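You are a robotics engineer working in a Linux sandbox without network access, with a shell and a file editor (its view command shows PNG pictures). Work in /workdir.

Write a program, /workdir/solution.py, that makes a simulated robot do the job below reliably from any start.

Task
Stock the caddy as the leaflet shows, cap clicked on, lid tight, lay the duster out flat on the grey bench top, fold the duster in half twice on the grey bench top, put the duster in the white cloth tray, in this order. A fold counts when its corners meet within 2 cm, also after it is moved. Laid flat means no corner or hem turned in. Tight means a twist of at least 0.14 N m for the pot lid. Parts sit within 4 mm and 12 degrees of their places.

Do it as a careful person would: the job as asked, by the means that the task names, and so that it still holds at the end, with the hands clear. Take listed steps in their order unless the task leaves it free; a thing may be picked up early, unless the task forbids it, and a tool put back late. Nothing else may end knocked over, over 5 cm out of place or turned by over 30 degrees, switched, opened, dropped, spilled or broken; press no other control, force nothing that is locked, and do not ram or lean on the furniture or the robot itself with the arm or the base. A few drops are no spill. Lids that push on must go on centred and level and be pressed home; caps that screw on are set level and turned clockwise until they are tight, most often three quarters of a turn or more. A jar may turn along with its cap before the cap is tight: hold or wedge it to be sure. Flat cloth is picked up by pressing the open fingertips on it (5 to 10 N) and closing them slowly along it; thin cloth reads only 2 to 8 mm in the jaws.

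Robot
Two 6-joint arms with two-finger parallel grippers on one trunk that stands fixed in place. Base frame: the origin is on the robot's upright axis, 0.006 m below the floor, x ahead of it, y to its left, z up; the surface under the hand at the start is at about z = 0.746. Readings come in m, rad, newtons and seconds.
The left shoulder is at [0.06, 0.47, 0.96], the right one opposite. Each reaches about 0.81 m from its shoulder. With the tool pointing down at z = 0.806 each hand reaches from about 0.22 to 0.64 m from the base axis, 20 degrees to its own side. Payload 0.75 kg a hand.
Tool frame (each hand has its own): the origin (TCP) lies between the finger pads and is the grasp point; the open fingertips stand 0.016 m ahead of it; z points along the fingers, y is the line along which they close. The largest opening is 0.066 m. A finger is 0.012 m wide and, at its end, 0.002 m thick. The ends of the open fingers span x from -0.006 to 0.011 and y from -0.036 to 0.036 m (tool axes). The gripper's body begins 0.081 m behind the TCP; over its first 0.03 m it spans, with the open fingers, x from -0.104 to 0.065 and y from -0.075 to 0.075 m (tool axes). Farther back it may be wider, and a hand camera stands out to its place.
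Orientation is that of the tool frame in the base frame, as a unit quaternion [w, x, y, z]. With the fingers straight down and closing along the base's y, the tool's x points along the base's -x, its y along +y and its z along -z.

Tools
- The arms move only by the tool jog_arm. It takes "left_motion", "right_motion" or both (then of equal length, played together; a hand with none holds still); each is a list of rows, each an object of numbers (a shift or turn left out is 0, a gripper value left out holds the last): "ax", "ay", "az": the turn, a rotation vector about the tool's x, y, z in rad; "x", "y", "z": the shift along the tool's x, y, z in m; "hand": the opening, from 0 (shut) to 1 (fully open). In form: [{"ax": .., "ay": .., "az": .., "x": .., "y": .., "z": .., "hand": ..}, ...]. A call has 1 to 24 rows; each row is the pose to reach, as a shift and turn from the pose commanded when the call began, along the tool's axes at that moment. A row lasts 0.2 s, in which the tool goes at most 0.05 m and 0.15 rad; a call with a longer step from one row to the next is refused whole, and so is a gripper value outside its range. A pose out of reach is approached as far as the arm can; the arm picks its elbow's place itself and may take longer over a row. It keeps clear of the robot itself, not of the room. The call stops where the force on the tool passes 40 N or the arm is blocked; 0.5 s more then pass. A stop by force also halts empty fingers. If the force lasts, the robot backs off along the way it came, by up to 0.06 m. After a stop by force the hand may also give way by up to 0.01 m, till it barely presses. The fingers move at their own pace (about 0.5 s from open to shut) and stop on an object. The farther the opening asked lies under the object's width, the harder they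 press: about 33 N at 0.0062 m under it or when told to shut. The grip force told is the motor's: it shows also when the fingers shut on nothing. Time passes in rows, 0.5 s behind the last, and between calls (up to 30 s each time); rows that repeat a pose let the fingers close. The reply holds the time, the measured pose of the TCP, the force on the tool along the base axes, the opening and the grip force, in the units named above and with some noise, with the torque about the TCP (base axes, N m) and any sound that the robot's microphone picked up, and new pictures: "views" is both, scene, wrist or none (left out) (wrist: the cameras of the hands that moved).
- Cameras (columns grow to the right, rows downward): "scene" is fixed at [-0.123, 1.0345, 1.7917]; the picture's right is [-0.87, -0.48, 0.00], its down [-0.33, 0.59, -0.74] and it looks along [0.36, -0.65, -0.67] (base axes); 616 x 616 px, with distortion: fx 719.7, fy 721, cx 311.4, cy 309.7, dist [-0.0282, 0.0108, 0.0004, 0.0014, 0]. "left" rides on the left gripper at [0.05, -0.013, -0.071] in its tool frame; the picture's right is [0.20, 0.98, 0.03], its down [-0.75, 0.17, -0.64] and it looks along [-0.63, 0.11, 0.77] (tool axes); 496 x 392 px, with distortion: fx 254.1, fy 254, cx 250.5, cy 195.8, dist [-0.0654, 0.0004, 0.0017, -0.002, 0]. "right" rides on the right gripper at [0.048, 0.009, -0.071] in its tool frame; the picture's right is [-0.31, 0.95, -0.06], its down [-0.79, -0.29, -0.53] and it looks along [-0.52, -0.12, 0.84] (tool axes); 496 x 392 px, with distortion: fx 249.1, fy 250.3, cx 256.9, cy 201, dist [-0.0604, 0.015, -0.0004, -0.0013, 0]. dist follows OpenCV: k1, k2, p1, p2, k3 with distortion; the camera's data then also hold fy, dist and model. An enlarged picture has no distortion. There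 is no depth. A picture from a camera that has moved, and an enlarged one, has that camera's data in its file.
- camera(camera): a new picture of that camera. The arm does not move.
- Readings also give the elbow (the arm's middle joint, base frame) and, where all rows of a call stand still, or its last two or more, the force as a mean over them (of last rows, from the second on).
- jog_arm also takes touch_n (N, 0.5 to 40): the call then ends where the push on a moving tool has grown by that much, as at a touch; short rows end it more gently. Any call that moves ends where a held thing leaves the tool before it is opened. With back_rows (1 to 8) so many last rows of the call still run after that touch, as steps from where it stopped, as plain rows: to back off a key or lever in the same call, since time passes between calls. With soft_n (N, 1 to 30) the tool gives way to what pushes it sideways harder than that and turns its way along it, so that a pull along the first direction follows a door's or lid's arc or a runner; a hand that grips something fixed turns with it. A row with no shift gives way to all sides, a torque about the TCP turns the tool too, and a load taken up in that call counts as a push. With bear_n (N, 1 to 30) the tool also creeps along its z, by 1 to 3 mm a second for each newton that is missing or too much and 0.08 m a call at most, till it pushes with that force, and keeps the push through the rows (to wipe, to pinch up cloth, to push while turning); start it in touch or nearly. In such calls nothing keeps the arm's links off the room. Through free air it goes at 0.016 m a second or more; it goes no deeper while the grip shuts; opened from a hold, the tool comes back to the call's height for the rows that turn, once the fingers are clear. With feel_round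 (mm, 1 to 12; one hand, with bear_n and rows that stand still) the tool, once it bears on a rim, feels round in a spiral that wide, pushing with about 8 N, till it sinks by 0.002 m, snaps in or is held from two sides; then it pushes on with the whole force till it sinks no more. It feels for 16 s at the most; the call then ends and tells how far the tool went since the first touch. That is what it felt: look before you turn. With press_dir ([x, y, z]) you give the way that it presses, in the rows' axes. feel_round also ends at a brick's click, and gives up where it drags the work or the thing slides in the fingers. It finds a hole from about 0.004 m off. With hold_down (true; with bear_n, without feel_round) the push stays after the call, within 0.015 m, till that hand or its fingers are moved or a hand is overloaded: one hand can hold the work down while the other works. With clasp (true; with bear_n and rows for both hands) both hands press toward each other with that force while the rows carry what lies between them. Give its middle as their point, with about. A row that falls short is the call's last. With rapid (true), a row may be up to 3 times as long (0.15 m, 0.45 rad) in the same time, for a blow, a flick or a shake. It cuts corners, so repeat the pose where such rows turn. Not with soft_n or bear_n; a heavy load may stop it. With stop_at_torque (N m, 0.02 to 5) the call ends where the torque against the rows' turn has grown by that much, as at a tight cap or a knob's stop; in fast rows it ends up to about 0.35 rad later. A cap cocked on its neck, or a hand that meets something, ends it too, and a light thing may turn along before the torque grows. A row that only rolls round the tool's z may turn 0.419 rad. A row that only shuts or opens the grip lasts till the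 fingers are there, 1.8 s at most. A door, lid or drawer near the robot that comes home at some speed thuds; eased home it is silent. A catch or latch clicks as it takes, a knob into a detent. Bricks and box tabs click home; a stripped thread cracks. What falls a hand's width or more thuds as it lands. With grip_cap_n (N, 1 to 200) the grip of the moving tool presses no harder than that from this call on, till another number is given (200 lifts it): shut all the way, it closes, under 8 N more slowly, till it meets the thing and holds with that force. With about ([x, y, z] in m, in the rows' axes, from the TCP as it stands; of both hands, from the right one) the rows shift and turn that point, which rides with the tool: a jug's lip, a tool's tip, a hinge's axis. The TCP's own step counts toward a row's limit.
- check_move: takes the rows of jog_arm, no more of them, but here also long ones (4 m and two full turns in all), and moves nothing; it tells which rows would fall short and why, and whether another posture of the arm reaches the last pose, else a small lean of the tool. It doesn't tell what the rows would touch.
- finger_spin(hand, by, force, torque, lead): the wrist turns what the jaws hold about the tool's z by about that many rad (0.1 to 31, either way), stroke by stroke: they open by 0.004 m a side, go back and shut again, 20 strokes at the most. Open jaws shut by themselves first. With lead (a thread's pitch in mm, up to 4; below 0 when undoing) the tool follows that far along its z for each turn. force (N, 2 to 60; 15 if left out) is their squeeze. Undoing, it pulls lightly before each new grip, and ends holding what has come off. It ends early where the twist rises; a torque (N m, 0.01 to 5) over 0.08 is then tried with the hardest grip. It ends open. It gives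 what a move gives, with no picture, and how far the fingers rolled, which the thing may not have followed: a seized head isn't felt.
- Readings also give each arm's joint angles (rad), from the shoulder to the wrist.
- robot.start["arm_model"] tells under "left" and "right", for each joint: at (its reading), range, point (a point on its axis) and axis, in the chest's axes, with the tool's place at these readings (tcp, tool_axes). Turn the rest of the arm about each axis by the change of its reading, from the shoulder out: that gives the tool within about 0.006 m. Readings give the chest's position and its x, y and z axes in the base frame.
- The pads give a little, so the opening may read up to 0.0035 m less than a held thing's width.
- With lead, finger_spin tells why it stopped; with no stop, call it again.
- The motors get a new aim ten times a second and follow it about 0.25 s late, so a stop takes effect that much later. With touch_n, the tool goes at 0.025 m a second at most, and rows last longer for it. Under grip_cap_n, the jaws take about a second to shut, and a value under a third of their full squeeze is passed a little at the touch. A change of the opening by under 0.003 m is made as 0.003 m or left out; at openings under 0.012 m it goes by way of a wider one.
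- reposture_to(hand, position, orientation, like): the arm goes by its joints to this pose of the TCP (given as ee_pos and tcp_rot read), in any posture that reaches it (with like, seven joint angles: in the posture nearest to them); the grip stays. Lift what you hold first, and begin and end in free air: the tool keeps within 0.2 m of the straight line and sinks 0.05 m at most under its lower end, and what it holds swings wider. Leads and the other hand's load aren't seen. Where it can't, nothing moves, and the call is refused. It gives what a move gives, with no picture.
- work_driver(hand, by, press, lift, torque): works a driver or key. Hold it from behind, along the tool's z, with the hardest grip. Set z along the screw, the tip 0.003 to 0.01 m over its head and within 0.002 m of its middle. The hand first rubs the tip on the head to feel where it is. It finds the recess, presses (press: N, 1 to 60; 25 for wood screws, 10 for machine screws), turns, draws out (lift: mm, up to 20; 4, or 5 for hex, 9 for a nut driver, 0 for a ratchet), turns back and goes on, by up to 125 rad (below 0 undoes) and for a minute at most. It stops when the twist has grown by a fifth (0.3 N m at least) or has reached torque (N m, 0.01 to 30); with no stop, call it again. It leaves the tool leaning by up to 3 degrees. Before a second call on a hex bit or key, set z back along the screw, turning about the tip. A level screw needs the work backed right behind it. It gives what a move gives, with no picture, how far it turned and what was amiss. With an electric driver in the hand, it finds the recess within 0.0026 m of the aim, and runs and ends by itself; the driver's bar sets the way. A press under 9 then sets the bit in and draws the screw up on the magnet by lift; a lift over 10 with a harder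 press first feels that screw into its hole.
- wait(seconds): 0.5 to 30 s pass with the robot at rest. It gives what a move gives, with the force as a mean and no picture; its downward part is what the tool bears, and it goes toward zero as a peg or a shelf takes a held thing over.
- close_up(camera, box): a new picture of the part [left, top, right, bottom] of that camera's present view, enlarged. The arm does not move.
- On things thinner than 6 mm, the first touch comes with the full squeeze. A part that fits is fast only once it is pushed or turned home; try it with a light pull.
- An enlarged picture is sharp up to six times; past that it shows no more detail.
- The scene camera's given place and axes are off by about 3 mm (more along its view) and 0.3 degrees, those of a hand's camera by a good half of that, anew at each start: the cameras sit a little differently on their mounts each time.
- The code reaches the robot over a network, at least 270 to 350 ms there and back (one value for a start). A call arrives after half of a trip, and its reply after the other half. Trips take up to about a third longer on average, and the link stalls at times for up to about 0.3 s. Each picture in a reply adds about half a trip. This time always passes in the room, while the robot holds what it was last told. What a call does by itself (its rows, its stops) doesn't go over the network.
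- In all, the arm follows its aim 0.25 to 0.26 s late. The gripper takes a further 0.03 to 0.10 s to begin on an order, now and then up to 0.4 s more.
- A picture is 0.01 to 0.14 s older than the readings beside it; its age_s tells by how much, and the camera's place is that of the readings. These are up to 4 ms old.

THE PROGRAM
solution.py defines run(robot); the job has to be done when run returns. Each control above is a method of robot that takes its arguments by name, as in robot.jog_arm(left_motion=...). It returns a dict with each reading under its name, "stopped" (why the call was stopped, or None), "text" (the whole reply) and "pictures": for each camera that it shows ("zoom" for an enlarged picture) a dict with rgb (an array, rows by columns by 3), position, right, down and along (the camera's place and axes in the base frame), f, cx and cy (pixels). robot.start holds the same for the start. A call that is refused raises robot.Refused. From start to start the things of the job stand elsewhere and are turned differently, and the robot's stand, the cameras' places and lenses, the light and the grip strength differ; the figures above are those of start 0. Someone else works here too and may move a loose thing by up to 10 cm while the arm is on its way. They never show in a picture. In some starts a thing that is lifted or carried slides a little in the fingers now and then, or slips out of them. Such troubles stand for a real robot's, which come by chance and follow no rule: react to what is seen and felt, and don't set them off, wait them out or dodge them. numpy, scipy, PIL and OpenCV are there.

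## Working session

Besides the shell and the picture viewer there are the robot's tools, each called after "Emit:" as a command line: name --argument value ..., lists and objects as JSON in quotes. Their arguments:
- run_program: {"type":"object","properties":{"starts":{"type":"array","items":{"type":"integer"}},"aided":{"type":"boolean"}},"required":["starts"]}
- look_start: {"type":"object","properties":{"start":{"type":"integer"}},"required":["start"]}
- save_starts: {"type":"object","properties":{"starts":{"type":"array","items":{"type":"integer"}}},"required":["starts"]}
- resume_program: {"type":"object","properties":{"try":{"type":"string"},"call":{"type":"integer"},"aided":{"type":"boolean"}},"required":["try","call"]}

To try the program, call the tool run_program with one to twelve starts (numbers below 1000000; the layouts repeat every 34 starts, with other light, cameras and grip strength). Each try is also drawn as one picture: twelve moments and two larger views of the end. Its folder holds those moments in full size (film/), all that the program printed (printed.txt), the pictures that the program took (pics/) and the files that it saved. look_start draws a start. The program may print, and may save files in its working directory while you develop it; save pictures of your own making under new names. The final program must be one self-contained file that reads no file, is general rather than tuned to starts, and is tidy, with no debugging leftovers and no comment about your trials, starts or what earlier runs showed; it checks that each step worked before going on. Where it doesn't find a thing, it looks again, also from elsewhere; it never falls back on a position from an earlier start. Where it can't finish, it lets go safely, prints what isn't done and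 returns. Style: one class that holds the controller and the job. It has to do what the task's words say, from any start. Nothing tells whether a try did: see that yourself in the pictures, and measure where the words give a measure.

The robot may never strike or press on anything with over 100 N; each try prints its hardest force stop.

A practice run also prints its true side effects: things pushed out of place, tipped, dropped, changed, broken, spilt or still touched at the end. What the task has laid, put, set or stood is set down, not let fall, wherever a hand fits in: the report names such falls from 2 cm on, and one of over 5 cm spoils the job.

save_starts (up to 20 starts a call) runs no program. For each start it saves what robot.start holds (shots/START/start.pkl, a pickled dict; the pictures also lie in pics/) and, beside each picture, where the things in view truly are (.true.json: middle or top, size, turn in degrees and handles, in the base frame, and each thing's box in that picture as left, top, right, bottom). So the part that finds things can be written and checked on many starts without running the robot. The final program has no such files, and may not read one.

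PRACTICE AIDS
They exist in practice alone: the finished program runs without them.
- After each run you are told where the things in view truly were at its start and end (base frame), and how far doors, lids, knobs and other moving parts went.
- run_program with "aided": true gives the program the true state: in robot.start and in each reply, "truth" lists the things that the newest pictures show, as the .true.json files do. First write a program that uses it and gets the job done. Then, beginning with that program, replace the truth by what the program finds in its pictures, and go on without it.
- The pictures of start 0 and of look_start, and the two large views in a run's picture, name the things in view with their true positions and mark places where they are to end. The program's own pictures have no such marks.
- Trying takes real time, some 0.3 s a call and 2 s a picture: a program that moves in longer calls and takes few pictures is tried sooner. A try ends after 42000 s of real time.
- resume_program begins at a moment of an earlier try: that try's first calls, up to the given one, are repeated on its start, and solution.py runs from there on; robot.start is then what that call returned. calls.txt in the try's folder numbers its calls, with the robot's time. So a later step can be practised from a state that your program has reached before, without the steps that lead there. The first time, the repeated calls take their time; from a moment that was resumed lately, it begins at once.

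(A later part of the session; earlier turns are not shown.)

Emit:
run_program --starts '[35,37,38,41,42,45,49,50,51,52,53,54]' --aided true

```text
start 35: the program ran to its end; ended at 130 s after 78 calls; force stops 0; side effects: care can is still touched; picture: runs/094_start35/film.png
truly, at the start (base frame, m): care caddy middle [0.513, 0.212, 0.763], turned -91.0 degrees; spray can middle [0.39, 0.393, 0.799], turned -151.0 degrees; grease pot middle [0.378, 0.129, 0.774], turned 153.0 degrees; oil bottle middle [0.536, 0.396, 0.799], turned 115.0 degrees; wire brush middle [0.392, -0.287, 0.767], turned -106.0 degrees; brass rod middle [0.349, -0.27, 0.766], turned 78.0 degrees; polishing stone middle [0.304, -0.289, 0.763], turned 76.0 degrees; can cap middle [0.353, -0.014, 0.762], turned 99.0 degrees; pot lid middle [0.381, -0.121, 0.755], turned 28.0 degrees; duster middle [0.554, -0.073, 0.766], its own corners [[0.469, -0.009, 0.749], [0.477, -0.124, 0.767], [0.623, -0.083, 0.749], [0.597, 0.039, 0.749]], 29% lying open; tool rest middle [0.35, -0.245, 0.754], turned -104.0 degrees
truly, at the end (base frame, m): care caddy middle [0.513, 0.212, 0.763], turned -91.0 degrees; spray can middle [0.534, 0.275, 0.806], turned -162.0 degrees; grease pot middle [0.378, 0.129, 0.774], turned 153.0 degrees; oil bottle middle [0.536, 0.396, 0.799], turned 115.0 degrees; wire brush middle [0.392, -0.287, 0.767], turned -106.0 degrees; brass rod middle [0.349, -0.27, 0.766], turned 78.0 degrees; polishing stone middle [0.304, -0.289, 0.763], turned 76.0 degrees; can cap middle [0.353, -0.014, 0.762], turned 99.0 degrees; pot lid middle [0.381, -0.121, 0.755], turned 28.0 degrees; duster middle [0.554, -0.073, 0.766], its own corners [[0.469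, -0.009, 0.749], [0.477, -0.124, 0.767], [0.623, -0.083, 0.749], [0.597, 0.039, 0.749]], 29% lying open; grey bench top top [0.595, -0.093, 0.748], turned -88.0 degrees; white cloth tray top [0.532, -0.421, 0.752], turned -106.0 degrees; leaflet middle [0.757, 0.261, 0.881], turned -92.0 degrees; tool rest middle [0.35, -0.245, 0.754], turned -104.0 degrees; cloth tray middle [0.532, -0.421, 0.761], turned -106.0 degrees
Traceback (most recent call last):
  File "solution.py", line 2930, in run
    try: experiment(job)
         ~~~~~~~~~~^^^^^
  File "solution.py", line 2946, in experiment
    j.achieve(j.stock,n,tries=6)
    ~~~~~~~~~^^^^^^^^^^^^^^^^^^^
  File "solution.py", line 2793, in achieve
    return step(*arguments)
  File "solution.py", line 2834, in stock
    self.fit_in(hand)
    ~~~~~~~~~~~^^^^^^
  File "solution.py", line 1885, in fit_in
    self.let_go(hand)
    ~~~~~~~~~~~^^^^^^
TypeError: Job.let_go() takes 1 positional argument but 2 were given

start 37: the program ran to its end; ended at 122 s after 76 calls; force stops 0; side effects: care can is still touched; picture: runs/094_start37/film.png
truly, at the start (base frame, m): care caddy middle [0.56, 0.248, 0.761], turned -86.0 degrees; spray can middle [0.459, 0.28, 0.796], turned -164.0 degrees; grease pot middle [0.317, 0.143, 0.772], turned 140.0 degrees; oil bottle middle [0.421, 0.415, 0.796], turned -47.0 degrees; wire brush middle [0.373, -0.386, 0.765], turned 16.0 degrees; brass rod middle [0.33, -0.399, 0.764], turned 158.0 degrees; polishing stone middle [0.287, -0.408, 0.758], turned -22.0 degrees; can cap middle [0.299, 0.298, 0.759], turned -24.0 degrees; pot lid middle [0.598, 0.078, 0.752], turned -112.0 degrees; duster middle [0.517, -0.079, 0.764], its own corners [[0.454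, -0.006, 0.747], [0.416, -0.115, 0.747], [0.597, -0.099, 0.747], [0.584, 0.037, 0.747]], 30% lying open; grey bench top top [0.573, -0.074, 0.746], turned -91.0 degrees; white cloth tray top [0.659, -0.365, 0.75], turned -108.0 degrees; tool rest middle [0.355, -0.406, 0.752], turned -22.0 degrees
truly, at the end (base frame, m): care caddy middle [0.561, 0.248, 0.761], turned -86.0 degrees; spray can middle [0.574, 0.313, 0.803], turned -158.0 degrees; grease pot middle [0.317, 0.143, 0.772], turned 140.0 degrees; oil bottle middle [0.421, 0.415, 0.796], turned -47.0 degrees; wire brush middle [0.373, -0.386, 0.765], turned 16.0 degrees; brass rod middle [0.33, -0.399, 0.764], turned 158.0 degrees; polishing stone middle [0.287, -0.408, 0.758], turned -22.0 degrees; can cap middle [0.299, 0.298, 0.759], turned -24.0 degrees; pot lid middle [0.598, 0.078, 0.752], turned -112.0 degrees; duster middle [0.517, -0.079, 0.764], its own corners [[0.454, -0.006, 0.747], [0.416, -0.115, 0.747], [0.597, -0.099, 0.747], [0.584, 0.037, 0.747]], 30% lying open; grey bench top top [0.573, -0.074, 0.746], turned -91.0 degrees; white cloth tray top [0.659, -0.365, 0.75], turned -108.0 degrees; leaflet middle [0.782, 0.249, 0.878], turned -99.0 degrees; tool rest middle [0.355, -0.406, 0.752], turned -22.0 degrees; cloth tray middle [0.659, -0.365, 0.758], turned -108.0 degrees
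Traceback (most recent call last):
  File "solution.py", line 2930, in run
    try: experiment(job)
         ~~~~~~~~~~^^^^^
  File "solution.py", line 2946, in experiment
    j.achieve(j.stock,n,tries=6)
    ~~~~~~~~~^^^^^^^^^^^^^^^^^^^
  File "solution.py", line 2793, in achieve
    return step(*arguments)
  File "solution.py", line 2834, in stock
    self.fit_in(hand)
    ~~~~~~~~~~~^^^^^^
  File "solution.py", line 1885, in fit_in
    self.let_go(hand)
    ~~~~~~~~~~~^^^^^^
TypeError: Job.let_go() takes 1 positional argument but 2 were given

start 38: the program ran to its end; ended at 125 s after 77 calls; force stops 0; side effects: care can is still touched; picture: runs/094_start38/film.png
truly, at the start (base frame, m): care caddy middle [0.42, 0.346, 0.753], turned -98.0 degrees; spray can middle [0.458, 0.158, 0.788], turned 100.0 degrees; grease pot middle [0.426, 0.496, 0.764], turned -93.0 degrees; oil bottle middle [0.536, 0.153, 0.788], turned 35.0 degrees; wire brush middle [0.4, -0.329, 0.751], turned -107.0 degrees; brass rod middle [0.36, -0.314, 0.754], turned -141.0 degrees; polishing stone middle [0.315, -0.296, 0.75], turned -141.0 degrees; can cap middle [0.326, 0.132, 0.751], turned 38.0 degrees; pot lid middle [0.397, 0.11, 0.744], turned 143.0 degrees; duster middle [0.501, -0.015, 0.754], its own corners [[0.401, 0.016, 0.739], [0.42, -0.087, 0.754], [0.599, 0.005, 0.739], [0.515, 0.12, 0.739]], 36% lying open; grey bench top top [0.583, -0.006, 0.738], turned -87.0 degrees; white cloth tray top [0.61, -0.355, 0.742], turned -97.0 degrees; tool rest middle [0.352, -0.37, 0.744], turned -141.0 degrees; leaflet middle [0.74, 0.35, 0.87], turned -93.0 degrees
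truly, at the end (base frame, m): care caddy middle [0.42, 0.346, 0.753], turned -98.0 degrees; spray can middle [0.447, 0.408, 0.795], turned 119.0 degrees; grease pot middle [0.426, 0.496, 0.764], turned -93.0 degrees; oil bottle middle [0.536, 0.153, 0.788], turned 35.0 degrees; wire brush middle [0.4, -0.329, 0.751], turned -107.0 degrees; brass rod middle [0.36, -0.314, 0.754], turned -141.0 degrees; polishing stone middle [0.315, -0.296, 0.75], turned -141.0 degrees; can cap middle [0.326, 0.132, 0.751], turned 38.0 degrees; pot lid middle [0.397, 0.11, 0.744], turned 143.0 degrees; duster middle [0.501, -0.015, 0.754], its own corners [[0.401, 0.016, 0.739], [0.42, -0.087, 0.754], [0.599, 0.005, 0.739], [0.515, 0.12, 0.739]], 36% lying open; grey bench top top [0.583, -0.006, 0.738], turned -87.0 degrees; white cloth tray top [0.61, -0.355, 0.742], turned -97.0 degrees; leaflet middle [0.74, 0.35, 0.87], turned -93.0 degrees; tool rest middle [0.352, -0.37, 0.744], turned -141.0 degrees; cloth tray middle [0.61, -0.355, 0.75], turned -97.0 degrees
Traceback (most recent call last):
  File "solution.py", line 2930, in run
    try: experiment(job)
         ~~~~~~~~~~^^^^^
  File "solution.py", line 2946, in experiment
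    j.achieve(j.stock,n,tries=6)
    ~~~~~~~~~^^^^^^^^^^^^^^^^^^^
  File "solution.py", line 2793, in achieve
    return step(*arguments)
  File "solution.py", line 2834, in stock
    self.fit_in(hand)
    ~~~~~~~~~~~^^^^^^
  File "solution.py", line 1885, in fit_in
    self.let_go(hand)
    ~~~~~~~~~~~^^^^^^
TypeError: Job.let_go() takes 1 positional argument but 2 were given

start 41: the program ran to its end; ended at 151 s after 96 calls; force stops 0; side effects: care can is still touched; picture: runs/094_start41/film.png
truly, at the start (base frame, m): care caddy middle [0.524, 0.052, 0.75], turned -134.0 degrees; spray can middle [0.293, -0.036, 0.786], turned -52.0 degrees; grease pot middle [0.482, 0.258, 0.761], turned 159.0 degrees; oil bottle middle [0.3, -0.155, 0.785], turned -91.0 degrees; wire brush middle [0.409, -0.534, 0.754], turned 73.0 degrees; brass rod middle [0.354, -0.563, 0.753], turned 40.0 degrees; polishing stone middle [0.309, -0.567, 0.741], turned 35.0 degrees; can cap middle [0.351, 0.048, 0.749], turned 16.0 degrees; pot lid middle [0.398, -0.156, 0.741], turned -134.0 degrees; duster middle [0.566, -0.228, 0.752], its own corners [[0.439, -0.189, 0.736], [0.487, -0.294, 0.736], [0.644, -0.229, 0.736], [0.593, -0.1, 0.736]], 31% lying open; white cloth tray top [0.637, -0.563, 0.739], turned -91.0 degrees; tool rest middle [0.404, -0.52, 0.741], turned -69.0 degrees; leaflet middle [0.789, -0.025, 0.868], turned -93.0 degrees
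truly, at the end (base frame, m): care caddy middle [0.524, 0.052, 0.75], turned -133.0 degrees; spray can middle [0.583, 0.086, 0.793], turned -18.0 degrees; grease pot middle [0.482, 0.258, 0.761], turned 159.0 degrees; oil bottle middle [0.3, -0.155, 0.785], turned -91.0 degrees; wire brush middle [0.409, -0.534, 0.754], turned 73.0 degrees; brass rod middle [0.354, -0.563, 0.753], turned 40.0 degrees; polishing stone middle [0.309, -0.567, 0.741], turned 35.0 degrees; can cap middle [0.351, 0.048, 0.749], turned 16.0 degrees; pot lid middle [0.398, -0.156, 0.741], turned -134.0 degrees; duster middle [0.566, -0.228, 0.752], its own corners [[0.439, -0.189, 0.736], [0.487, -0.294, 0.736], [0.644, -0.229, 0.736], [0.593, -0.1, 0.736]], 31% lying open; grey bench top top [0.611, -0.232, 0.735], turned -90.0 degrees; white cloth tray top [0.637, -0.563, 0.739], turned -91.0 degrees; leaflet middle [0.789, -0.025, 0.868], turned -93.0 degrees; tool rest middle [0.404, -0.52, 0.741], turned -69.0 degrees; cloth tray middle [0.637, -0.563, 0.748], turned -91.0 degrees
Traceback (most recent call last):
  File "solution.py", line 2930, in run
    try: experiment(job)
         ~~~~~~~~~~^^^^^
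  File "solution.py", line 2946, in experiment
    j.achieve(j.stock,n,tries=6)
    ~~~~~~~~~^^^^^^^^^^^^^^^^^^^
  File "solution.py", line 2793, in achieve
    return step(*arguments)
  File "solution.py", line 2834, in stock
    self.fit_in(hand)
    ~~~~~~~~~~~^^^^^^
  File "solution.py", line 1885, in fit_in
    self.let_go(hand)
    ~~~~~~~~~~~^^^^^^
TypeError: Job.let_go() takes 1 positional argument but 2 were given

start 42: the program ran to its end; ended at 124 s after 77 calls; force stops 0; side effects: care can is still touched; picture: runs/094_start42/film.png
truly, at the start (base frame, m): care caddy middle [0.529, 0.093, 0.761], turned -72.0 degrees; spray can middle [0.336, 0.237, 0.797], turned -8.0 degrees; grease pot middle [0.421, 0.26, 0.772], turned 59.0 degrees; oil bottle middle [0.279, -0.022, 0.796], turned -63.0 degrees; wire brush middle [0.43, -0.585, 0.759], turned -71.0 degrees; brass rod middle [0.387, -0.6, 0.764], turned 57.0 degrees; polishing stone middle [0.34, -0.6, 0.764], turned -23.0 degrees; can cap middle [0.357, 0.091, 0.76], turned 75.0 degrees; pot lid middle [0.395, -0.025, 0.753], turned 154.0 degrees; duster middle [0.503, -0.237, 0.763], its own corners [[0.412, -0.197, 0.747], [0.415, -0.308, 0.747], [0.589, -0.225, 0.747], [0.503, -0.114, 0.747]], 33% lying open; grey bench top top [0.589, -0.217, 0.746], turned -83.0 degrees; white cloth tray top [0.656, -0.576, 0.75], turned -98.0 degrees; tool rest middle [0.38, -0.623, 0.752], turned -123.0 degrees; cloth tray middle [0.656, -0.576, 0.759], turned -98.0 degrees; leaflet middle [0.731, 0.074, 0.879], turned -90.0 degrees
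truly, at the end (base frame, m): care caddy middle [0.529, 0.093, 0.761], turned -72.0 degrees; spray can middle [0.527, 0.158, 0.804], turned -7.0 degrees; grease pot middle [0.421, 0.26, 0.772], turned 59.0 degrees; oil bottle middle [0.279, -0.022, 0.796], turned -63.0 degrees; wire brush middle [0.43, -0.585, 0.759], turned -71.0 degrees; brass rod middle [0.387, -0.6, 0.764], turned 57.0 degrees; polishing stone middle [0.34, -0.6, 0.764], turned -23.0 degrees; can cap middle [0.357, 0.091, 0.76], turned 75.0 degrees; pot lid middle [0.395, -0.025, 0.753], turned 154.0 degrees; duster middle [0.503, -0.237, 0.763], its own corners [[0.412, -0.197, 0.747], [0.415, -0.308, 0.747], [0.589, -0.225, 0.747], [0.503, -0.114, 0.747]], 33% lying open; grey bench top top [0.589, -0.217, 0.746], turned -83.0 degrees; white cloth tray top [0.656, -0.576, 0.75], turned -98.0 degrees; leaflet middle [0.731, 0.074, 0.879], turned -90.0 degrees; tool rest middle [0.38, -0.623, 0.752], turned -123.0 degrees
Traceback (most recent call last):
  File "solution.py", line 2930, in run
    try: experiment(job)
         ~~~~~~~~~~^^^^^
  File "solution.py", line 2946, in experiment
    j.achieve(j.stock,n,tries=6)
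    ~~~~~~~~~^^^^^^^^^^^^^^^^^^^
  File "solution.py", line 2793, in achieve
    return step(*arguments)
  File "solution.py", line 2834, in stock
    self.fit_in(hand)
    ~~~~~~~~~~~^^^^^^
  File "solution.py", line 1885, in fit_in
    self.let_go(hand)
    ~~~~~~~~~~~^^^^^^
TypeError: Job.let_go() takes 1 positional argument but 2 were given

start 45: the program ran to its end; ended at 143 s after 89 calls; force stops 0; side effects: care can is still touched; picture: runs/094_start45/film.png
truly, at the start (base frame, m): care caddy middle [0.56, 0.292, 0.751], turned -86.0 degrees; spray can middle [0.35, 0.332, 0.786], turned -1.0 degrees; grease pot middle [0.4, 0.181, 0.762], turned -61.0 degrees; oil bottle middle [0.41, 0.07, 0.786], turned 102.0 degrees; wire brush middle [0.35, -0.285, 0.755], turned 117.0 degrees; brass rod middle [0.291, -0.304, 0.754], turned 100.0 degrees; polishing stone middle [0.239, -0.301, 0.742], turned 7.0 degrees; can cap middle [0.433, 0.276, 0.749], turned 25.0 degrees; pot lid middle [0.555, 0.141, 0.742], turned 148.0 degrees; duster middle [0.428, -0.028, 0.755], its own corners [[0.34, 0.032, 0.736], [0.33, -0.066, 0.743], [0.518, -0.013, 0.736], [0.427, 0.072, 0.771]], 30% lying open; grey bench top top [0.553, -0.052, 0.736], turned -96.0 degrees; white cloth tray top [0.491, -0.425, 0.74], turned -117.0 degrees; tool rest middle [0.32, -0.263, 0.742], turned -57.0 degrees
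truly, at the end (base frame, m): care caddy middle [0.56, 0.292, 0.751], turned -86.0 degrees; spray can middle [0.575, 0.357, 0.793], turned 16.0 degrees; grease pot middle [0.4, 0.181, 0.762], turned -61.0 degrees; oil bottle middle [0.41, 0.07, 0.786], turned 102.0 degrees; wire brush middle [0.35, -0.285, 0.755], turned 117.0 degrees; brass rod middle [0.291, -0.304, 0.754], turned 100.0 degrees; polishing stone middle [0.239, -0.301, 0.742], turned 7.0 degrees; can cap middle [0.433, 0.276, 0.749], turned 25.0 degrees; pot lid middle [0.555, 0.141, 0.742], turned 148.0 degrees; duster middle [0.428, -0.028, 0.755], its own corners [[0.34, 0.032, 0.736], [0.33, -0.066, 0.743], [0.518, -0.013, 0.736], [0.427, 0.072, 0.771]], 30% lying open; grey bench top top [0.553, -0.052, 0.736], turned -96.0 degrees; white cloth tray top [0.491, -0.425, 0.74], turned -117.0 degrees; leaflet middle [0.745, 0.256, 0.868], turned -95.0 degrees; tool rest middle [0.32, -0.263, 0.742], turned -57.0 degrees; cloth tray middle [0.491, -0.425, 0.748], turned -117.0 degrees
Traceback (most recent call last):
  File "solution.py", line 2930, in run
    try: experiment(job)
         ~~~~~~~~~~^^^^^
  File "solution.py", line 2946, in experiment
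    j.achieve(j.stock,n,tries=6)
    ~~~~~~~~~^^^^^^^^^^^^^^^^^^^
  File "solution.py", line 2793, in achieve
    return step(*arguments)
  File "solution.py", line 2834, in stock
    self.fit_in(hand)
    ~~~~~~~~~~~^^^^^^
  File "solution.py", line 1885, in fit_in
    self.let_go(hand)
    ~~~~~~~~~~~^^^^^^
TypeError: Job.let_go() takes 1 positional argument but 2 were given

start 49: the program ran to its end; ended at 125 s after 80 calls; force stops 0; side effects: care can is still touched; picture: runs/094_start49/film.png
truly, at the start (base frame, m): care caddy middle [0.593, 0.309, 0.749], turned -103.0 degrees; spray can middle [0.298, -0.051, 0.784], turned -150.0 degrees; grease pot middle [0.524, 0.177, 0.76], turned -113.0 degrees; oil bottle middle [0.501, 0.465, 0.784], turned 157.0 degrees; wire brush middle [0.268, -0.375, 0.753], turned 135.0 degrees; brass rod middle [0.373, -0.358, 0.752], turned 136.0 degrees; polishing stone middle [0.323, -0.368, 0.752], turned 161.0 degrees; can cap middle [0.361, 0.271, 0.747], turned 9.0 degrees; pot lid middle [0.401, 0.161, 0.74], turned -49.0 degrees; duster middle [0.512, -0.078, 0.75], its own corners [[0.44, 0.009, 0.735], [0.408, -0.109, 0.735], [0.568, -0.096, 0.735], [0.573, 0.023, 0.735]], 30% lying open; grey bench top top [0.574, -0.041, 0.734], turned -91.0 degrees; white cloth tray top [0.584, -0.368, 0.738], turned -135.0 degrees; tool rest middle [0.333, -0.363, 0.74], turned -61.0 degrees
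truly, at the end (base frame, m): care caddy middle [0.593, 0.309, 0.749], turned -103.0 degrees; spray can middle [0.626, 0.367, 0.792], turned -97.0 degrees; grease pot middle [0.524, 0.177, 0.76], turned -113.0 degrees; oil bottle middle [0.501, 0.465, 0.784], turned 157.0 degrees; wire brush middle [0.268, -0.375, 0.753], turned 135.0 degrees; brass rod middle [0.373, -0.358, 0.752], turned 136.0 degrees; polishing stone middle [0.323, -0.368, 0.752], turned 161.0 degrees; can cap middle [0.361, 0.271, 0.747], turned 9.0 degrees; pot lid middle [0.401, 0.161, 0.74], turned -49.0 degrees; duster middle [0.512, -0.078, 0.75], its own corners [[0.44, 0.009, 0.735], [0.408, -0.109, 0.735], [0.568, -0.096, 0.735], [0.573, 0.023, 0.735]], 30% lying open; grey bench top top [0.574, -0.041, 0.734], turned -91.0 degrees; white cloth tray top [0.584, -0.368, 0.738], turned -135.0 degrees; leaflet middle [0.787, 0.279, 0.867], turned -92.0 degrees; tool rest middle [0.333, -0.363, 0.74], turned -61.0 degrees
Traceback (most recent call last):
  File "solution.py", line 2930, in run
    try: experiment(job)
         ~~~~~~~~~~^^^^^
  File "solution.py", line 2946, in experiment
    j.achieve(j.stock,n,tries=6)
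    ~~~~~~~~~^^^^^^^^^^^^^^^^^^^
  File "solution.py", line 2793, in achieve
    return step(*arguments)
  File "solution.py", line 2834, in stock
    self.fit_in(hand)
    ~~~~~~~~~~~^^^^^^
  File "solution.py", line 1885, in fit_in
    self.let_go(hand)
    ~~~~~~~~~~~^^^^^^
TypeError: Job.let_go() takes 1 positional argument but 2 were given

start 50: the program ran to its end; ended at 145 s after 93 calls; force stops 0; side effects: care can is still touched; picture: runs/094_start50/film.png
truly, at the start (base frame, m): care caddy middle [0.611, 0.265, 0.764], turned -85.0 degrees; spray can middle [0.369, 0.165, 0.799], turned -49.0 degrees; grease pot middle [0.324, 0.369, 0.775], turned -95.0 degrees; oil bottle middle [0.648, 0.015, 0.799], turned -157.0 degrees; wire brush middle [0.375, -0.389, 0.768], turned 75.0 degrees; brass rod middle [0.33, -0.384, 0.767], turned 86.0 degrees; polishing stone middle [0.286, -0.372, 0.755], turned 17.0 degrees; can cap middle [0.451, 0.19, 0.762], turned 90.0 degrees; pot lid middle [0.369, -0.041, 0.755], turned 7.0 degrees; duster middle [0.521, -0.077, 0.766], its own corners [[0.454, -0.002, 0.75], [0.435, -0.113, 0.761], [0.572, -0.097, 0.75], [0.566, 0.034, 0.75]], 30% lying open; grey bench top top [0.604, -0.064, 0.749], turned -93.0 degrees; white cloth tray top [0.648, -0.295, 0.753], turned -120.0 degrees; tool rest middle [0.386, -0.355, 0.755], turned -94.0 degrees; cloth tray middle [0.648, -0.295, 0.761], turned -120.0 degrees
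truly, at the end (base frame, m): care caddy middle [0.611, 0.265, 0.764], turned -85.0 degrees; spray can middle [0.623, 0.331, 0.806], turned -23.0 degrees; grease pot middle [0.324, 0.369, 0.775], turned -95.0 degrees; oil bottle middle [0.648, 0.015, 0.799], turned -157.0 degrees; wire brush middle [0.375, -0.389, 0.768], turned 75.0 degrees; brass rod middle [0.33, -0.384, 0.767], turned 86.0 degrees; polishing stone middle [0.286, -0.372, 0.755], turned 17.0 degrees; can cap middle [0.451, 0.19, 0.762], turned 90.0 degrees; pot lid middle [0.369, -0.041, 0.755], turned 7.0 degrees; duster middle [0.521, -0.077, 0.766], its own corners [[0.454, -0.002, 0.75], [0.435, -0.113, 0.761], [0.572, -0.097, 0.75], [0.566, 0.034, 0.75]], 30% lying open; grey bench top top [0.604, -0.064, 0.749], turned -93.0 degrees; white cloth tray top [0.648, -0.295, 0.753], turned -120.0 degrees; tool rest middle [0.386, -0.355, 0.755], turned -94.0 degrees; leaflet middle [0.846, 0.104, 0.881], turned -95.0 degrees; cloth tray middle [0.648, -0.295, 0.761], turned -120.0 degrees
Traceback (most recent call last):
  File "solution.py", line 2930, in run
    try: experiment(job)
         ~~~~~~~~~~^^^^^
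  File "solution.py", line 2946, in experiment
    j.achieve(j.stock,n,tries=6)
    ~~~~~~~~~^^^^^^^^^^^^^^^^^^^
  File "solution.py", line 2793, in achieve
    return step(*arguments)
  File "solution.py", line 2834, in stock
    self.fit_in(hand)
    ~~~~~~~~~~~^^^^^^
  File "solution.py", line 1885, in fit_in
    self.let_go(hand)
    ~~~~~~~~~~~^^^^^^
TypeError: Job.let_go() takes 1 positional argument but 2 were given

start 51: the program ran to its end; ended at 122 s after 78 calls; force stops 0; side effects: care can is still touched; picture: runs/094_start51/film.png
truly, at the start (base frame, m): care caddy middle [0.5, 0.374, 0.759], turned -176.0 degrees; spray can middle [0.397, 0.253, 0.795], turned -62.0 degrees; grease pot middle [0.47, 0.017, 0.77], turned -90.0 degrees; oil bottle middle [0.635, 0.165, 0.794], turned -16.0 degrees; wire brush middle [0.432, -0.454, 0.757], turned -100.0 degrees; brass rod middle [0.39, -0.444, 0.76], turned -137.0 degrees; polishing stone middle [0.343, -0.431, 0.756], turned -136.0 degrees; can cap middle [0.57, 0.13, 0.757], turned -3.0 degrees; pot lid middle [0.393, -0.061, 0.75], turned 128.0 degrees; duster middle [0.56, -0.146, 0.762], its own corners [[0.473, -0.1, 0.745], [0.491, -0.219, 0.745], [0.638, -0.125, 0.745], [0.596, -0.023, 0.745]], 28% lying open; grey bench top top [0.612, -0.101, 0.744], turned -87.0 degrees; white cloth tray top [0.661, -0.431, 0.748], turned -95.0 degrees; tool rest middle [0.389, -0.503, 0.75], turned -137.0 degrees
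truly, at the end (base frame, m): care caddy middle [0.5, 0.374, 0.759], turned -176.0 degrees; spray can middle [0.566, 0.361, 0.802], turned -38.0 degrees; grease pot middle [0.47, 0.017, 0.77], turned -90.0 degrees; oil bottle middle [0.635, 0.165, 0.794], turned -16.0 degrees; wire brush middle [0.432, -0.454, 0.757], turned -100.0 degrees; brass rod middle [0.39, -0.444, 0.76], turned -137.0 degrees; polishing stone middle [0.343, -0.431, 0.756], turned -136.0 degrees; can cap middle [0.57, 0.13, 0.757], turned -3.0 degrees; pot lid middle [0.393, -0.061, 0.75], turned 128.0 degrees; duster middle [0.56, -0.146, 0.762], its own corners [[0.473, -0.1, 0.745], [0.491, -0.219, 0.745], [0.638, -0.125, 0.745], [0.596, -0.023, 0.745]], 28% lying open; grey bench top top [0.612, -0.101, 0.744], turned -87.0 degrees; white cloth tray top [0.661, -0.431, 0.748], turned -95.0 degrees; leaflet middle [0.828, 0.24, 0.877], turned -87.0 degrees; cloth tray middle [0.661, -0.431, 0.756], turned -95.0 degrees; tool rest middle [0.389, -0.503, 0.75], turned -137.0 degrees
Traceback (most recent call last):
  File "solution.py", line 2930, in run
    try: experiment(job)
         ~~~~~~~~~~^^^^^
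  File "solution.py", line 2946, in experiment
    j.achieve(j.stock,n,tries=6)
    ~~~~~~~~~^^^^^^^^^^^^^^^^^^^
  File "solution.py", line 2793, in achieve
    return step(*arguments)
  File "solution.py", line 2834, in stock
    self.fit_in(hand)
    ~~~~~~~~~~~^^^^^^
  File "solution.py", line 1885, in fit_in
    self.let_go(hand)
    ~~~~~~~~~~~^^^^^^
TypeError: Job.let_go() takes 1 positional argument but 2 were given

start 52: the program ran to its end; ended at 164 s after 99 calls; force stops 0; side effects: care can is still touched; picture: runs/094_start52/film.png
truly, at the start (base frame, m): care caddy middle [0.677, 0.264, 0.747], turned -112.0 degrees; spray can middle [0.394, 0.281, 0.783], turned -112.0 degrees; grease pot middle [0.512, 0.337, 0.758], turned -109.0 degrees; oil bottle middle [0.427, 0.118, 0.782], turned -106.0 degrees; wire brush middle [0.401, -0.224, 0.752], turned -82.0 degrees; brass rod middle [0.358, -0.212, 0.747], turned -82.0 degrees; polishing stone middle [0.315, -0.198, 0.738], turned -170.0 degrees; can cap middle [0.623, 0.112, 0.746], turned -90.0 degrees; pot lid middle [0.408, 0.374, 0.739], turned -120.0 degrees; duster middle [0.557, -0.104, 0.75], its own corners [[0.514, -0.011, 0.736], [0.455, -0.128, 0.734], [0.632, -0.146, 0.733], [0.649, -0.021, 0.742]], 29% lying open; grey bench top top [0.625, -0.054, 0.732], turned -97.0 degrees; white cloth tray top [0.636, -0.376, 0.736], turned -92.0 degrees; tool rest middle [0.399, -0.255, 0.738], turned -82.0 degrees
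truly, at the end (base frame, m): care caddy middle [0.677, 0.264, 0.747], turned -112.0 degrees; spray can middle [0.716, 0.316, 0.79], turned 154.0 degrees; grease pot middle [0.512, 0.337, 0.758], turned -109.0 degrees; oil bottle middle [0.427, 0.118, 0.782], turned -106.0 degrees; wire brush middle [0.401, -0.224, 0.752], turned -82.0 degrees; brass rod middle [0.358, -0.212, 0.747], turned -82.0 degrees; polishing stone middle [0.315, -0.198, 0.738], turned -170.0 degrees; can cap middle [0.623, 0.112, 0.746], turned -90.0 degrees; pot lid middle [0.408, 0.374, 0.739], turned -120.0 degrees; duster middle [0.557, -0.104, 0.75], its own corners [[0.514, -0.011, 0.736], [0.455, -0.128, 0.734], [0.632, -0.146, 0.733], [0.649, -0.021, 0.742]], 29% lying open; grey bench top top [0.625, -0.054, 0.732], turned -97.0 degrees; white cloth tray top [0.636, -0.376, 0.736], turned -92.0 degrees; leaflet middle [0.868, 0.261, 0.865], turned -96.0 degrees; tool rest middle [0.399, -0.255, 0.738], turned -82.0 degrees; cloth tray middle [0.636, -0.376, 0.745], turned -92.0 degrees
Traceback (most recent call last):
  File "solution.py", line 2930, in run
    try: experiment(job)
         ~~~~~~~~~~^^^^^
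  File "solution.py", line 2946, in experiment
    j.achieve(j.stock,n,tries=6)
    ~~~~~~~~~^^^^^^^^^^^^^^^^^^^
  File "solution.py", line 2793, in achieve
    return step(*arguments)
  File "solution.py", line 2834, in stock
    self.fit_in(hand)
    ~~~~~~~~~~~^^^^^^
  File "solution.py", line 1885, in fit_in
    self.let_go(hand)
    ~~~~~~~~~~~^^^^^^
TypeError: Job.let_go() takes 1 positional argument but 2 were given

start 53: the program ran to its end; ended at 166 s after 111 calls; force stops 0; side effects: care can is still touched; picture: runs/094_start53/film.png
truly, at the start (base frame, m): care caddy middle [0.584, 0.194, 0.754], turned -71.0 degrees; spray can middle [0.304, 0.115, 0.79], turned -45.0 degrees; grease pot middle [0.342, 0.214, 0.765], turned -128.0 degrees; oil bottle middle [0.582, 0.392, 0.789], turned 111.0 degrees; wire brush middle [0.408, -0.486, 0.758], turned 33.0 degrees; brass rod middle [0.365, -0.472, 0.757], turned 29.0 degrees; polishing stone middle [0.323, -0.453, 0.745], turned 72.0 degrees; can cap middle [0.451, 0.124, 0.753], turned 164.0 degrees; pot lid middle [0.354, -0.105, 0.745], turned 118.0 degrees; duster middle [0.555, -0.091, 0.756], its own corners [[0.471, -0.033, 0.74], [0.473, -0.151, 0.752], [0.637, -0.096, 0.74], [0.586, 0.029, 0.74]], 29% lying open; white cloth tray top [0.602, -0.469, 0.743], turned -88.0 degrees; tool rest middle [0.401, -0.474, 0.745], turned -147.0 degrees; cloth tray middle [0.602, -0.469, 0.752], turned -88.0 degrees
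truly, at the end (base frame, m): care caddy middle [0.584, 0.194, 0.754], turned -71.0 degrees; spray can middle [0.581, 0.26, 0.797], turned -4.0 degrees; grease pot middle [0.342, 0.214, 0.765], turned -128.0 degrees; oil bottle middle [0.582, 0.392, 0.789], turned 111.0 degrees; wire brush middle [0.408, -0.486, 0.758], turned 33.0 degrees; brass rod middle [0.365, -0.472, 0.757], turned 29.0 degrees; polishing stone middle [0.323, -0.453, 0.745], turned 72.0 degrees; can cap middle [0.451, 0.124, 0.753], turned 164.0 degrees; pot lid middle [0.354, -0.105, 0.745], turned 118.0 degrees; duster middle [0.555, -0.091, 0.756], its own corners [[0.471, -0.033, 0.74], [0.473, -0.151, 0.752], [0.637, -0.096, 0.74], [0.586, 0.029, 0.74]], 29% lying open; grey bench top top [0.599, -0.115, 0.739], turned -87.0 degrees; white cloth tray top [0.602, -0.469, 0.743], turned -88.0 degrees; leaflet middle [0.788, 0.184, 0.872], turned -87.0 degrees; cloth tray middle [0.602, -0.469, 0.752], turned -88.0 degrees; tool rest middle [0.401, -0.474, 0.745], turned -147.0 degrees
Traceback (most recent call last):
  File "solution.py", line 2930, in run
    try: experiment(job)
         ~~~~~~~~~~^^^^^
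  File "solution.py", line 2946, in experiment
    j.achieve(j.stock,n,tries=6)
    ~~~~~~~~~^^^^^^^^^^^^^^^^^^^
  File "solution.py", line 2793, in achieve
    return step(*arguments)
  File "solution.py", line 2834, in stock
    self.fit_in(hand)
    ~~~~~~~~~~~^^^^^^
  File "solution.py", line 1885, in fit_in
    self.let_go(hand)
    ~~~~~~~~~~~^^^^^^
TypeError: Job.let_go() takes 1 positional argument but 2 were given

start 54: the program ran to its end; ended at 121 s after 76 calls; force stops 0; side effects: care can is still touched; picture: runs/094_start54/film.png
truly, at the start (base frame, m): care caddy middle [0.555, 0.209, 0.762], turned -123.0 degrees; spray can middle [0.676, 0.177, 0.798], turned -117.0 degrees; grease pot middle [0.374, 0.145, 0.773], turned -87.0 degrees; oil bottle middle [0.368, 0.09, 0.797], turned 127.0 degrees; wire brush middle [0.381, -0.367, 0.766], turned 174.0 degrees; brass rod middle [0.345, -0.329, 0.765], turned -101.0 degrees; polishing stone middle [0.285, -0.338, 0.765], turned -114.0 degrees; can cap middle [0.505, 0.406, 0.761], turned 17.0 degrees; pot lid middle [0.368, 0.003, 0.753], turned 5.0 degrees; duster middle [0.534, -0.004, 0.766], its own corners [[0.478, 0.069, 0.748], [0.436, -0.03, 0.75], [0.598, -0.017, 0.748], [0.593, 0.099, 0.748]], 25% lying open; grey bench top top [0.593, -0.059, 0.747], turned -94.0 degrees; white cloth tray top [0.538, -0.338, 0.751], turned -98.0 degrees; tool rest middle [0.331, -0.34, 0.753], turned -94.0 degrees; cloth tray middle [0.538, -0.338, 0.76], turned -98.0 degrees
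truly, at the end (base frame, m): care caddy middle [0.555, 0.209, 0.762], turned -123.0 degrees; spray can middle [0.604, 0.253, 0.805], turned -114.0 degrees; grease pot middle [0.374, 0.145, 0.773], turned -87.0 degrees; oil bottle middle [0.368, 0.09, 0.797], turned 127.0 degrees; wire brush middle [0.381, -0.367, 0.766], turned 174.0 degrees; brass rod middle [0.345, -0.329, 0.765], turned -101.0 degrees; polishing stone middle [0.285, -0.338, 0.765], turned -114.0 degrees; can cap middle [0.505, 0.406, 0.761], turned 17.0 degrees; pot lid middle [0.368, 0.003, 0.753], turned 5.0 degrees; duster middle [0.534, -0.004, 0.766], its own corners [[0.478, 0.069, 0.748], [0.436, -0.03, 0.75], [0.598, -0.017, 0.748], [0.593, 0.099, 0.748]], 25% lying open; grey bench top top [0.593, -0.059, 0.747], turned -94.0 degrees; white cloth tray top [0.538, -0.338, 0.751], turned -98.0 degrees; leaflet middle [0.824, 0.117, 0.88], turned -91.0 degrees; cloth tray middle [0.538, -0.338, 0.76], turned -98.0 degrees; tool rest middle [0.331, -0.34, 0.753], turned -94.0 degrees
Traceback (most recent call last):
  File "solution.py", line 2930, in run
    try: experiment(job)
         ~~~~~~~~~~^^^^^
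  File "solution.py", line 2946, in experiment
    j.achieve(j.stock,n,tries=6)
    ~~~~~~~~~^^^^^^^^^^^^^^^^^^^
  File "solution.py", line 2793, in achieve
    return step(*arguments)
  File "solution.py", line 2834, in stock
    self.fit_in(hand)
    ~~~~~~~~~~~^^^^^^
  File "solution.py", line 1885, in fit_in
    self.let_go(hand)
    ~~~~~~~~~~~^^^^^^
TypeError: Job.let_go() takes 1 positional argument but 2 were given
```

```bash
cd /workdir; python tmp/seq.py '094*'; grep -H "FAILED\|Error" runs/094*/notes.txt | cut -c10-190 | sed 's/.notes.txt//'
```

```text
094_start35 
094_start37 
094_start38 
094_start41 
094_start42 
094_start45 
094_start49 
094_start50 
094_start51 
094_start52 
094_start53 
094_start54 
start35:TypeError: Job.let_go() takes 1 positional argument but 2 were given
start37:TypeError: Job.let_go() takes 1 positional argument but 2 were given
start38:TypeError: Job.let_go() takes 1 positional argument but 2 were given
start41:TypeError: Job.let_go() takes 1 positional argument but 2 were given
start42:TypeError: Job.let_go() takes 1 positional argument but 2 were given
start45:TypeError: Job.let_go() takes 1 positional argument but 2 were given
start49:TypeError: Job.let_go() takes 1 positional argument but 2 were given
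start50:TypeError: Job.let_go() takes 1 positional argument but 2 were given
start51:TypeError: Job.let_go() takes 1 positional argument but 2 were given
start52:TypeError: Job.let_go() takes 1 positional argument but 2 were given
start53:TypeError: Job.let_go() takes 1 positional argument but 2 were given
start54:TypeError: Job.let_go() takes 1 positional argument but 2 were given
```

```bash
cd /workdir && sed -i 's/def let_go(self):/def shed_duster(self):/' src/70_cloth.py && sed -i 's/self.let_go()/self.shed_duster()/' src/90_job.py && cat >> build.py <<'EOF'
def lint():
    import ast,glob,collections,builtins
    t=ast.parse(''.join(open(f).read() for f in sorted(glob.glob('/workdir/src/[0-9]*.py'))))
    cls=[n for n in t.body if isinstance(n,ast.ClassDef)][0];M={}
    for body in (t.body,cls.body):
        for k,c in collections.Counter(n.name for n in body if isinstance(n,ast.FunctionDef)).items():
            if c>1: print('DUPLICATE',k)
    M={n.name:n for n in cls.body if isinstance(n,ast.FunctionDef)}
    A=[n for n in ast.walk(cls) if isinstance(n,ast.Attribute) and isinstance(n.value,ast.Name) and n.value.id=='self']
    known=set(M)|{n.attr for n in A if isinstance(n.ctx,ast.Store)}|{'note','mark','snap','peek','true','draw','miss','own','cloth_note','n','to_true'}
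    for k in {n.attr for n in A}-known: print('UNKNOWN',k)
    print('unused:',set(M)-{n.attr for n in A}-{'__init__'},{n.name for n in t.body if isinstance(n,ast.FunctionDef)}-{n.id for n in ast.walk(t) if isinstance(n,ast.Name)})
    for c in ast.walk(cls):
        if isinstance(c,ast.Call) and c.func in A and c.func.attr in M and not any(isinstance(a,ast.Starred) for a in c.args):
            f=M[c.func.attr];n=len(f.args.args)-(not f.decorator_list)
            if (len(c.args)>n and not f.args.vararg) or len(c.args)+len(c.keywords)<n-len(f.args.defaults): print('ARGS',c.func.attr,c.lineno)
lint()
EOF
python build.py tmp/y3.py; rm -rf runs/094*/pics
```

```text
unused: {'achieve', 'prepare', 'return_caddy', 'stock', 'fold_duster', 'clear_site', 'put_away', 'tighten_lid'} {'on_level'}
```

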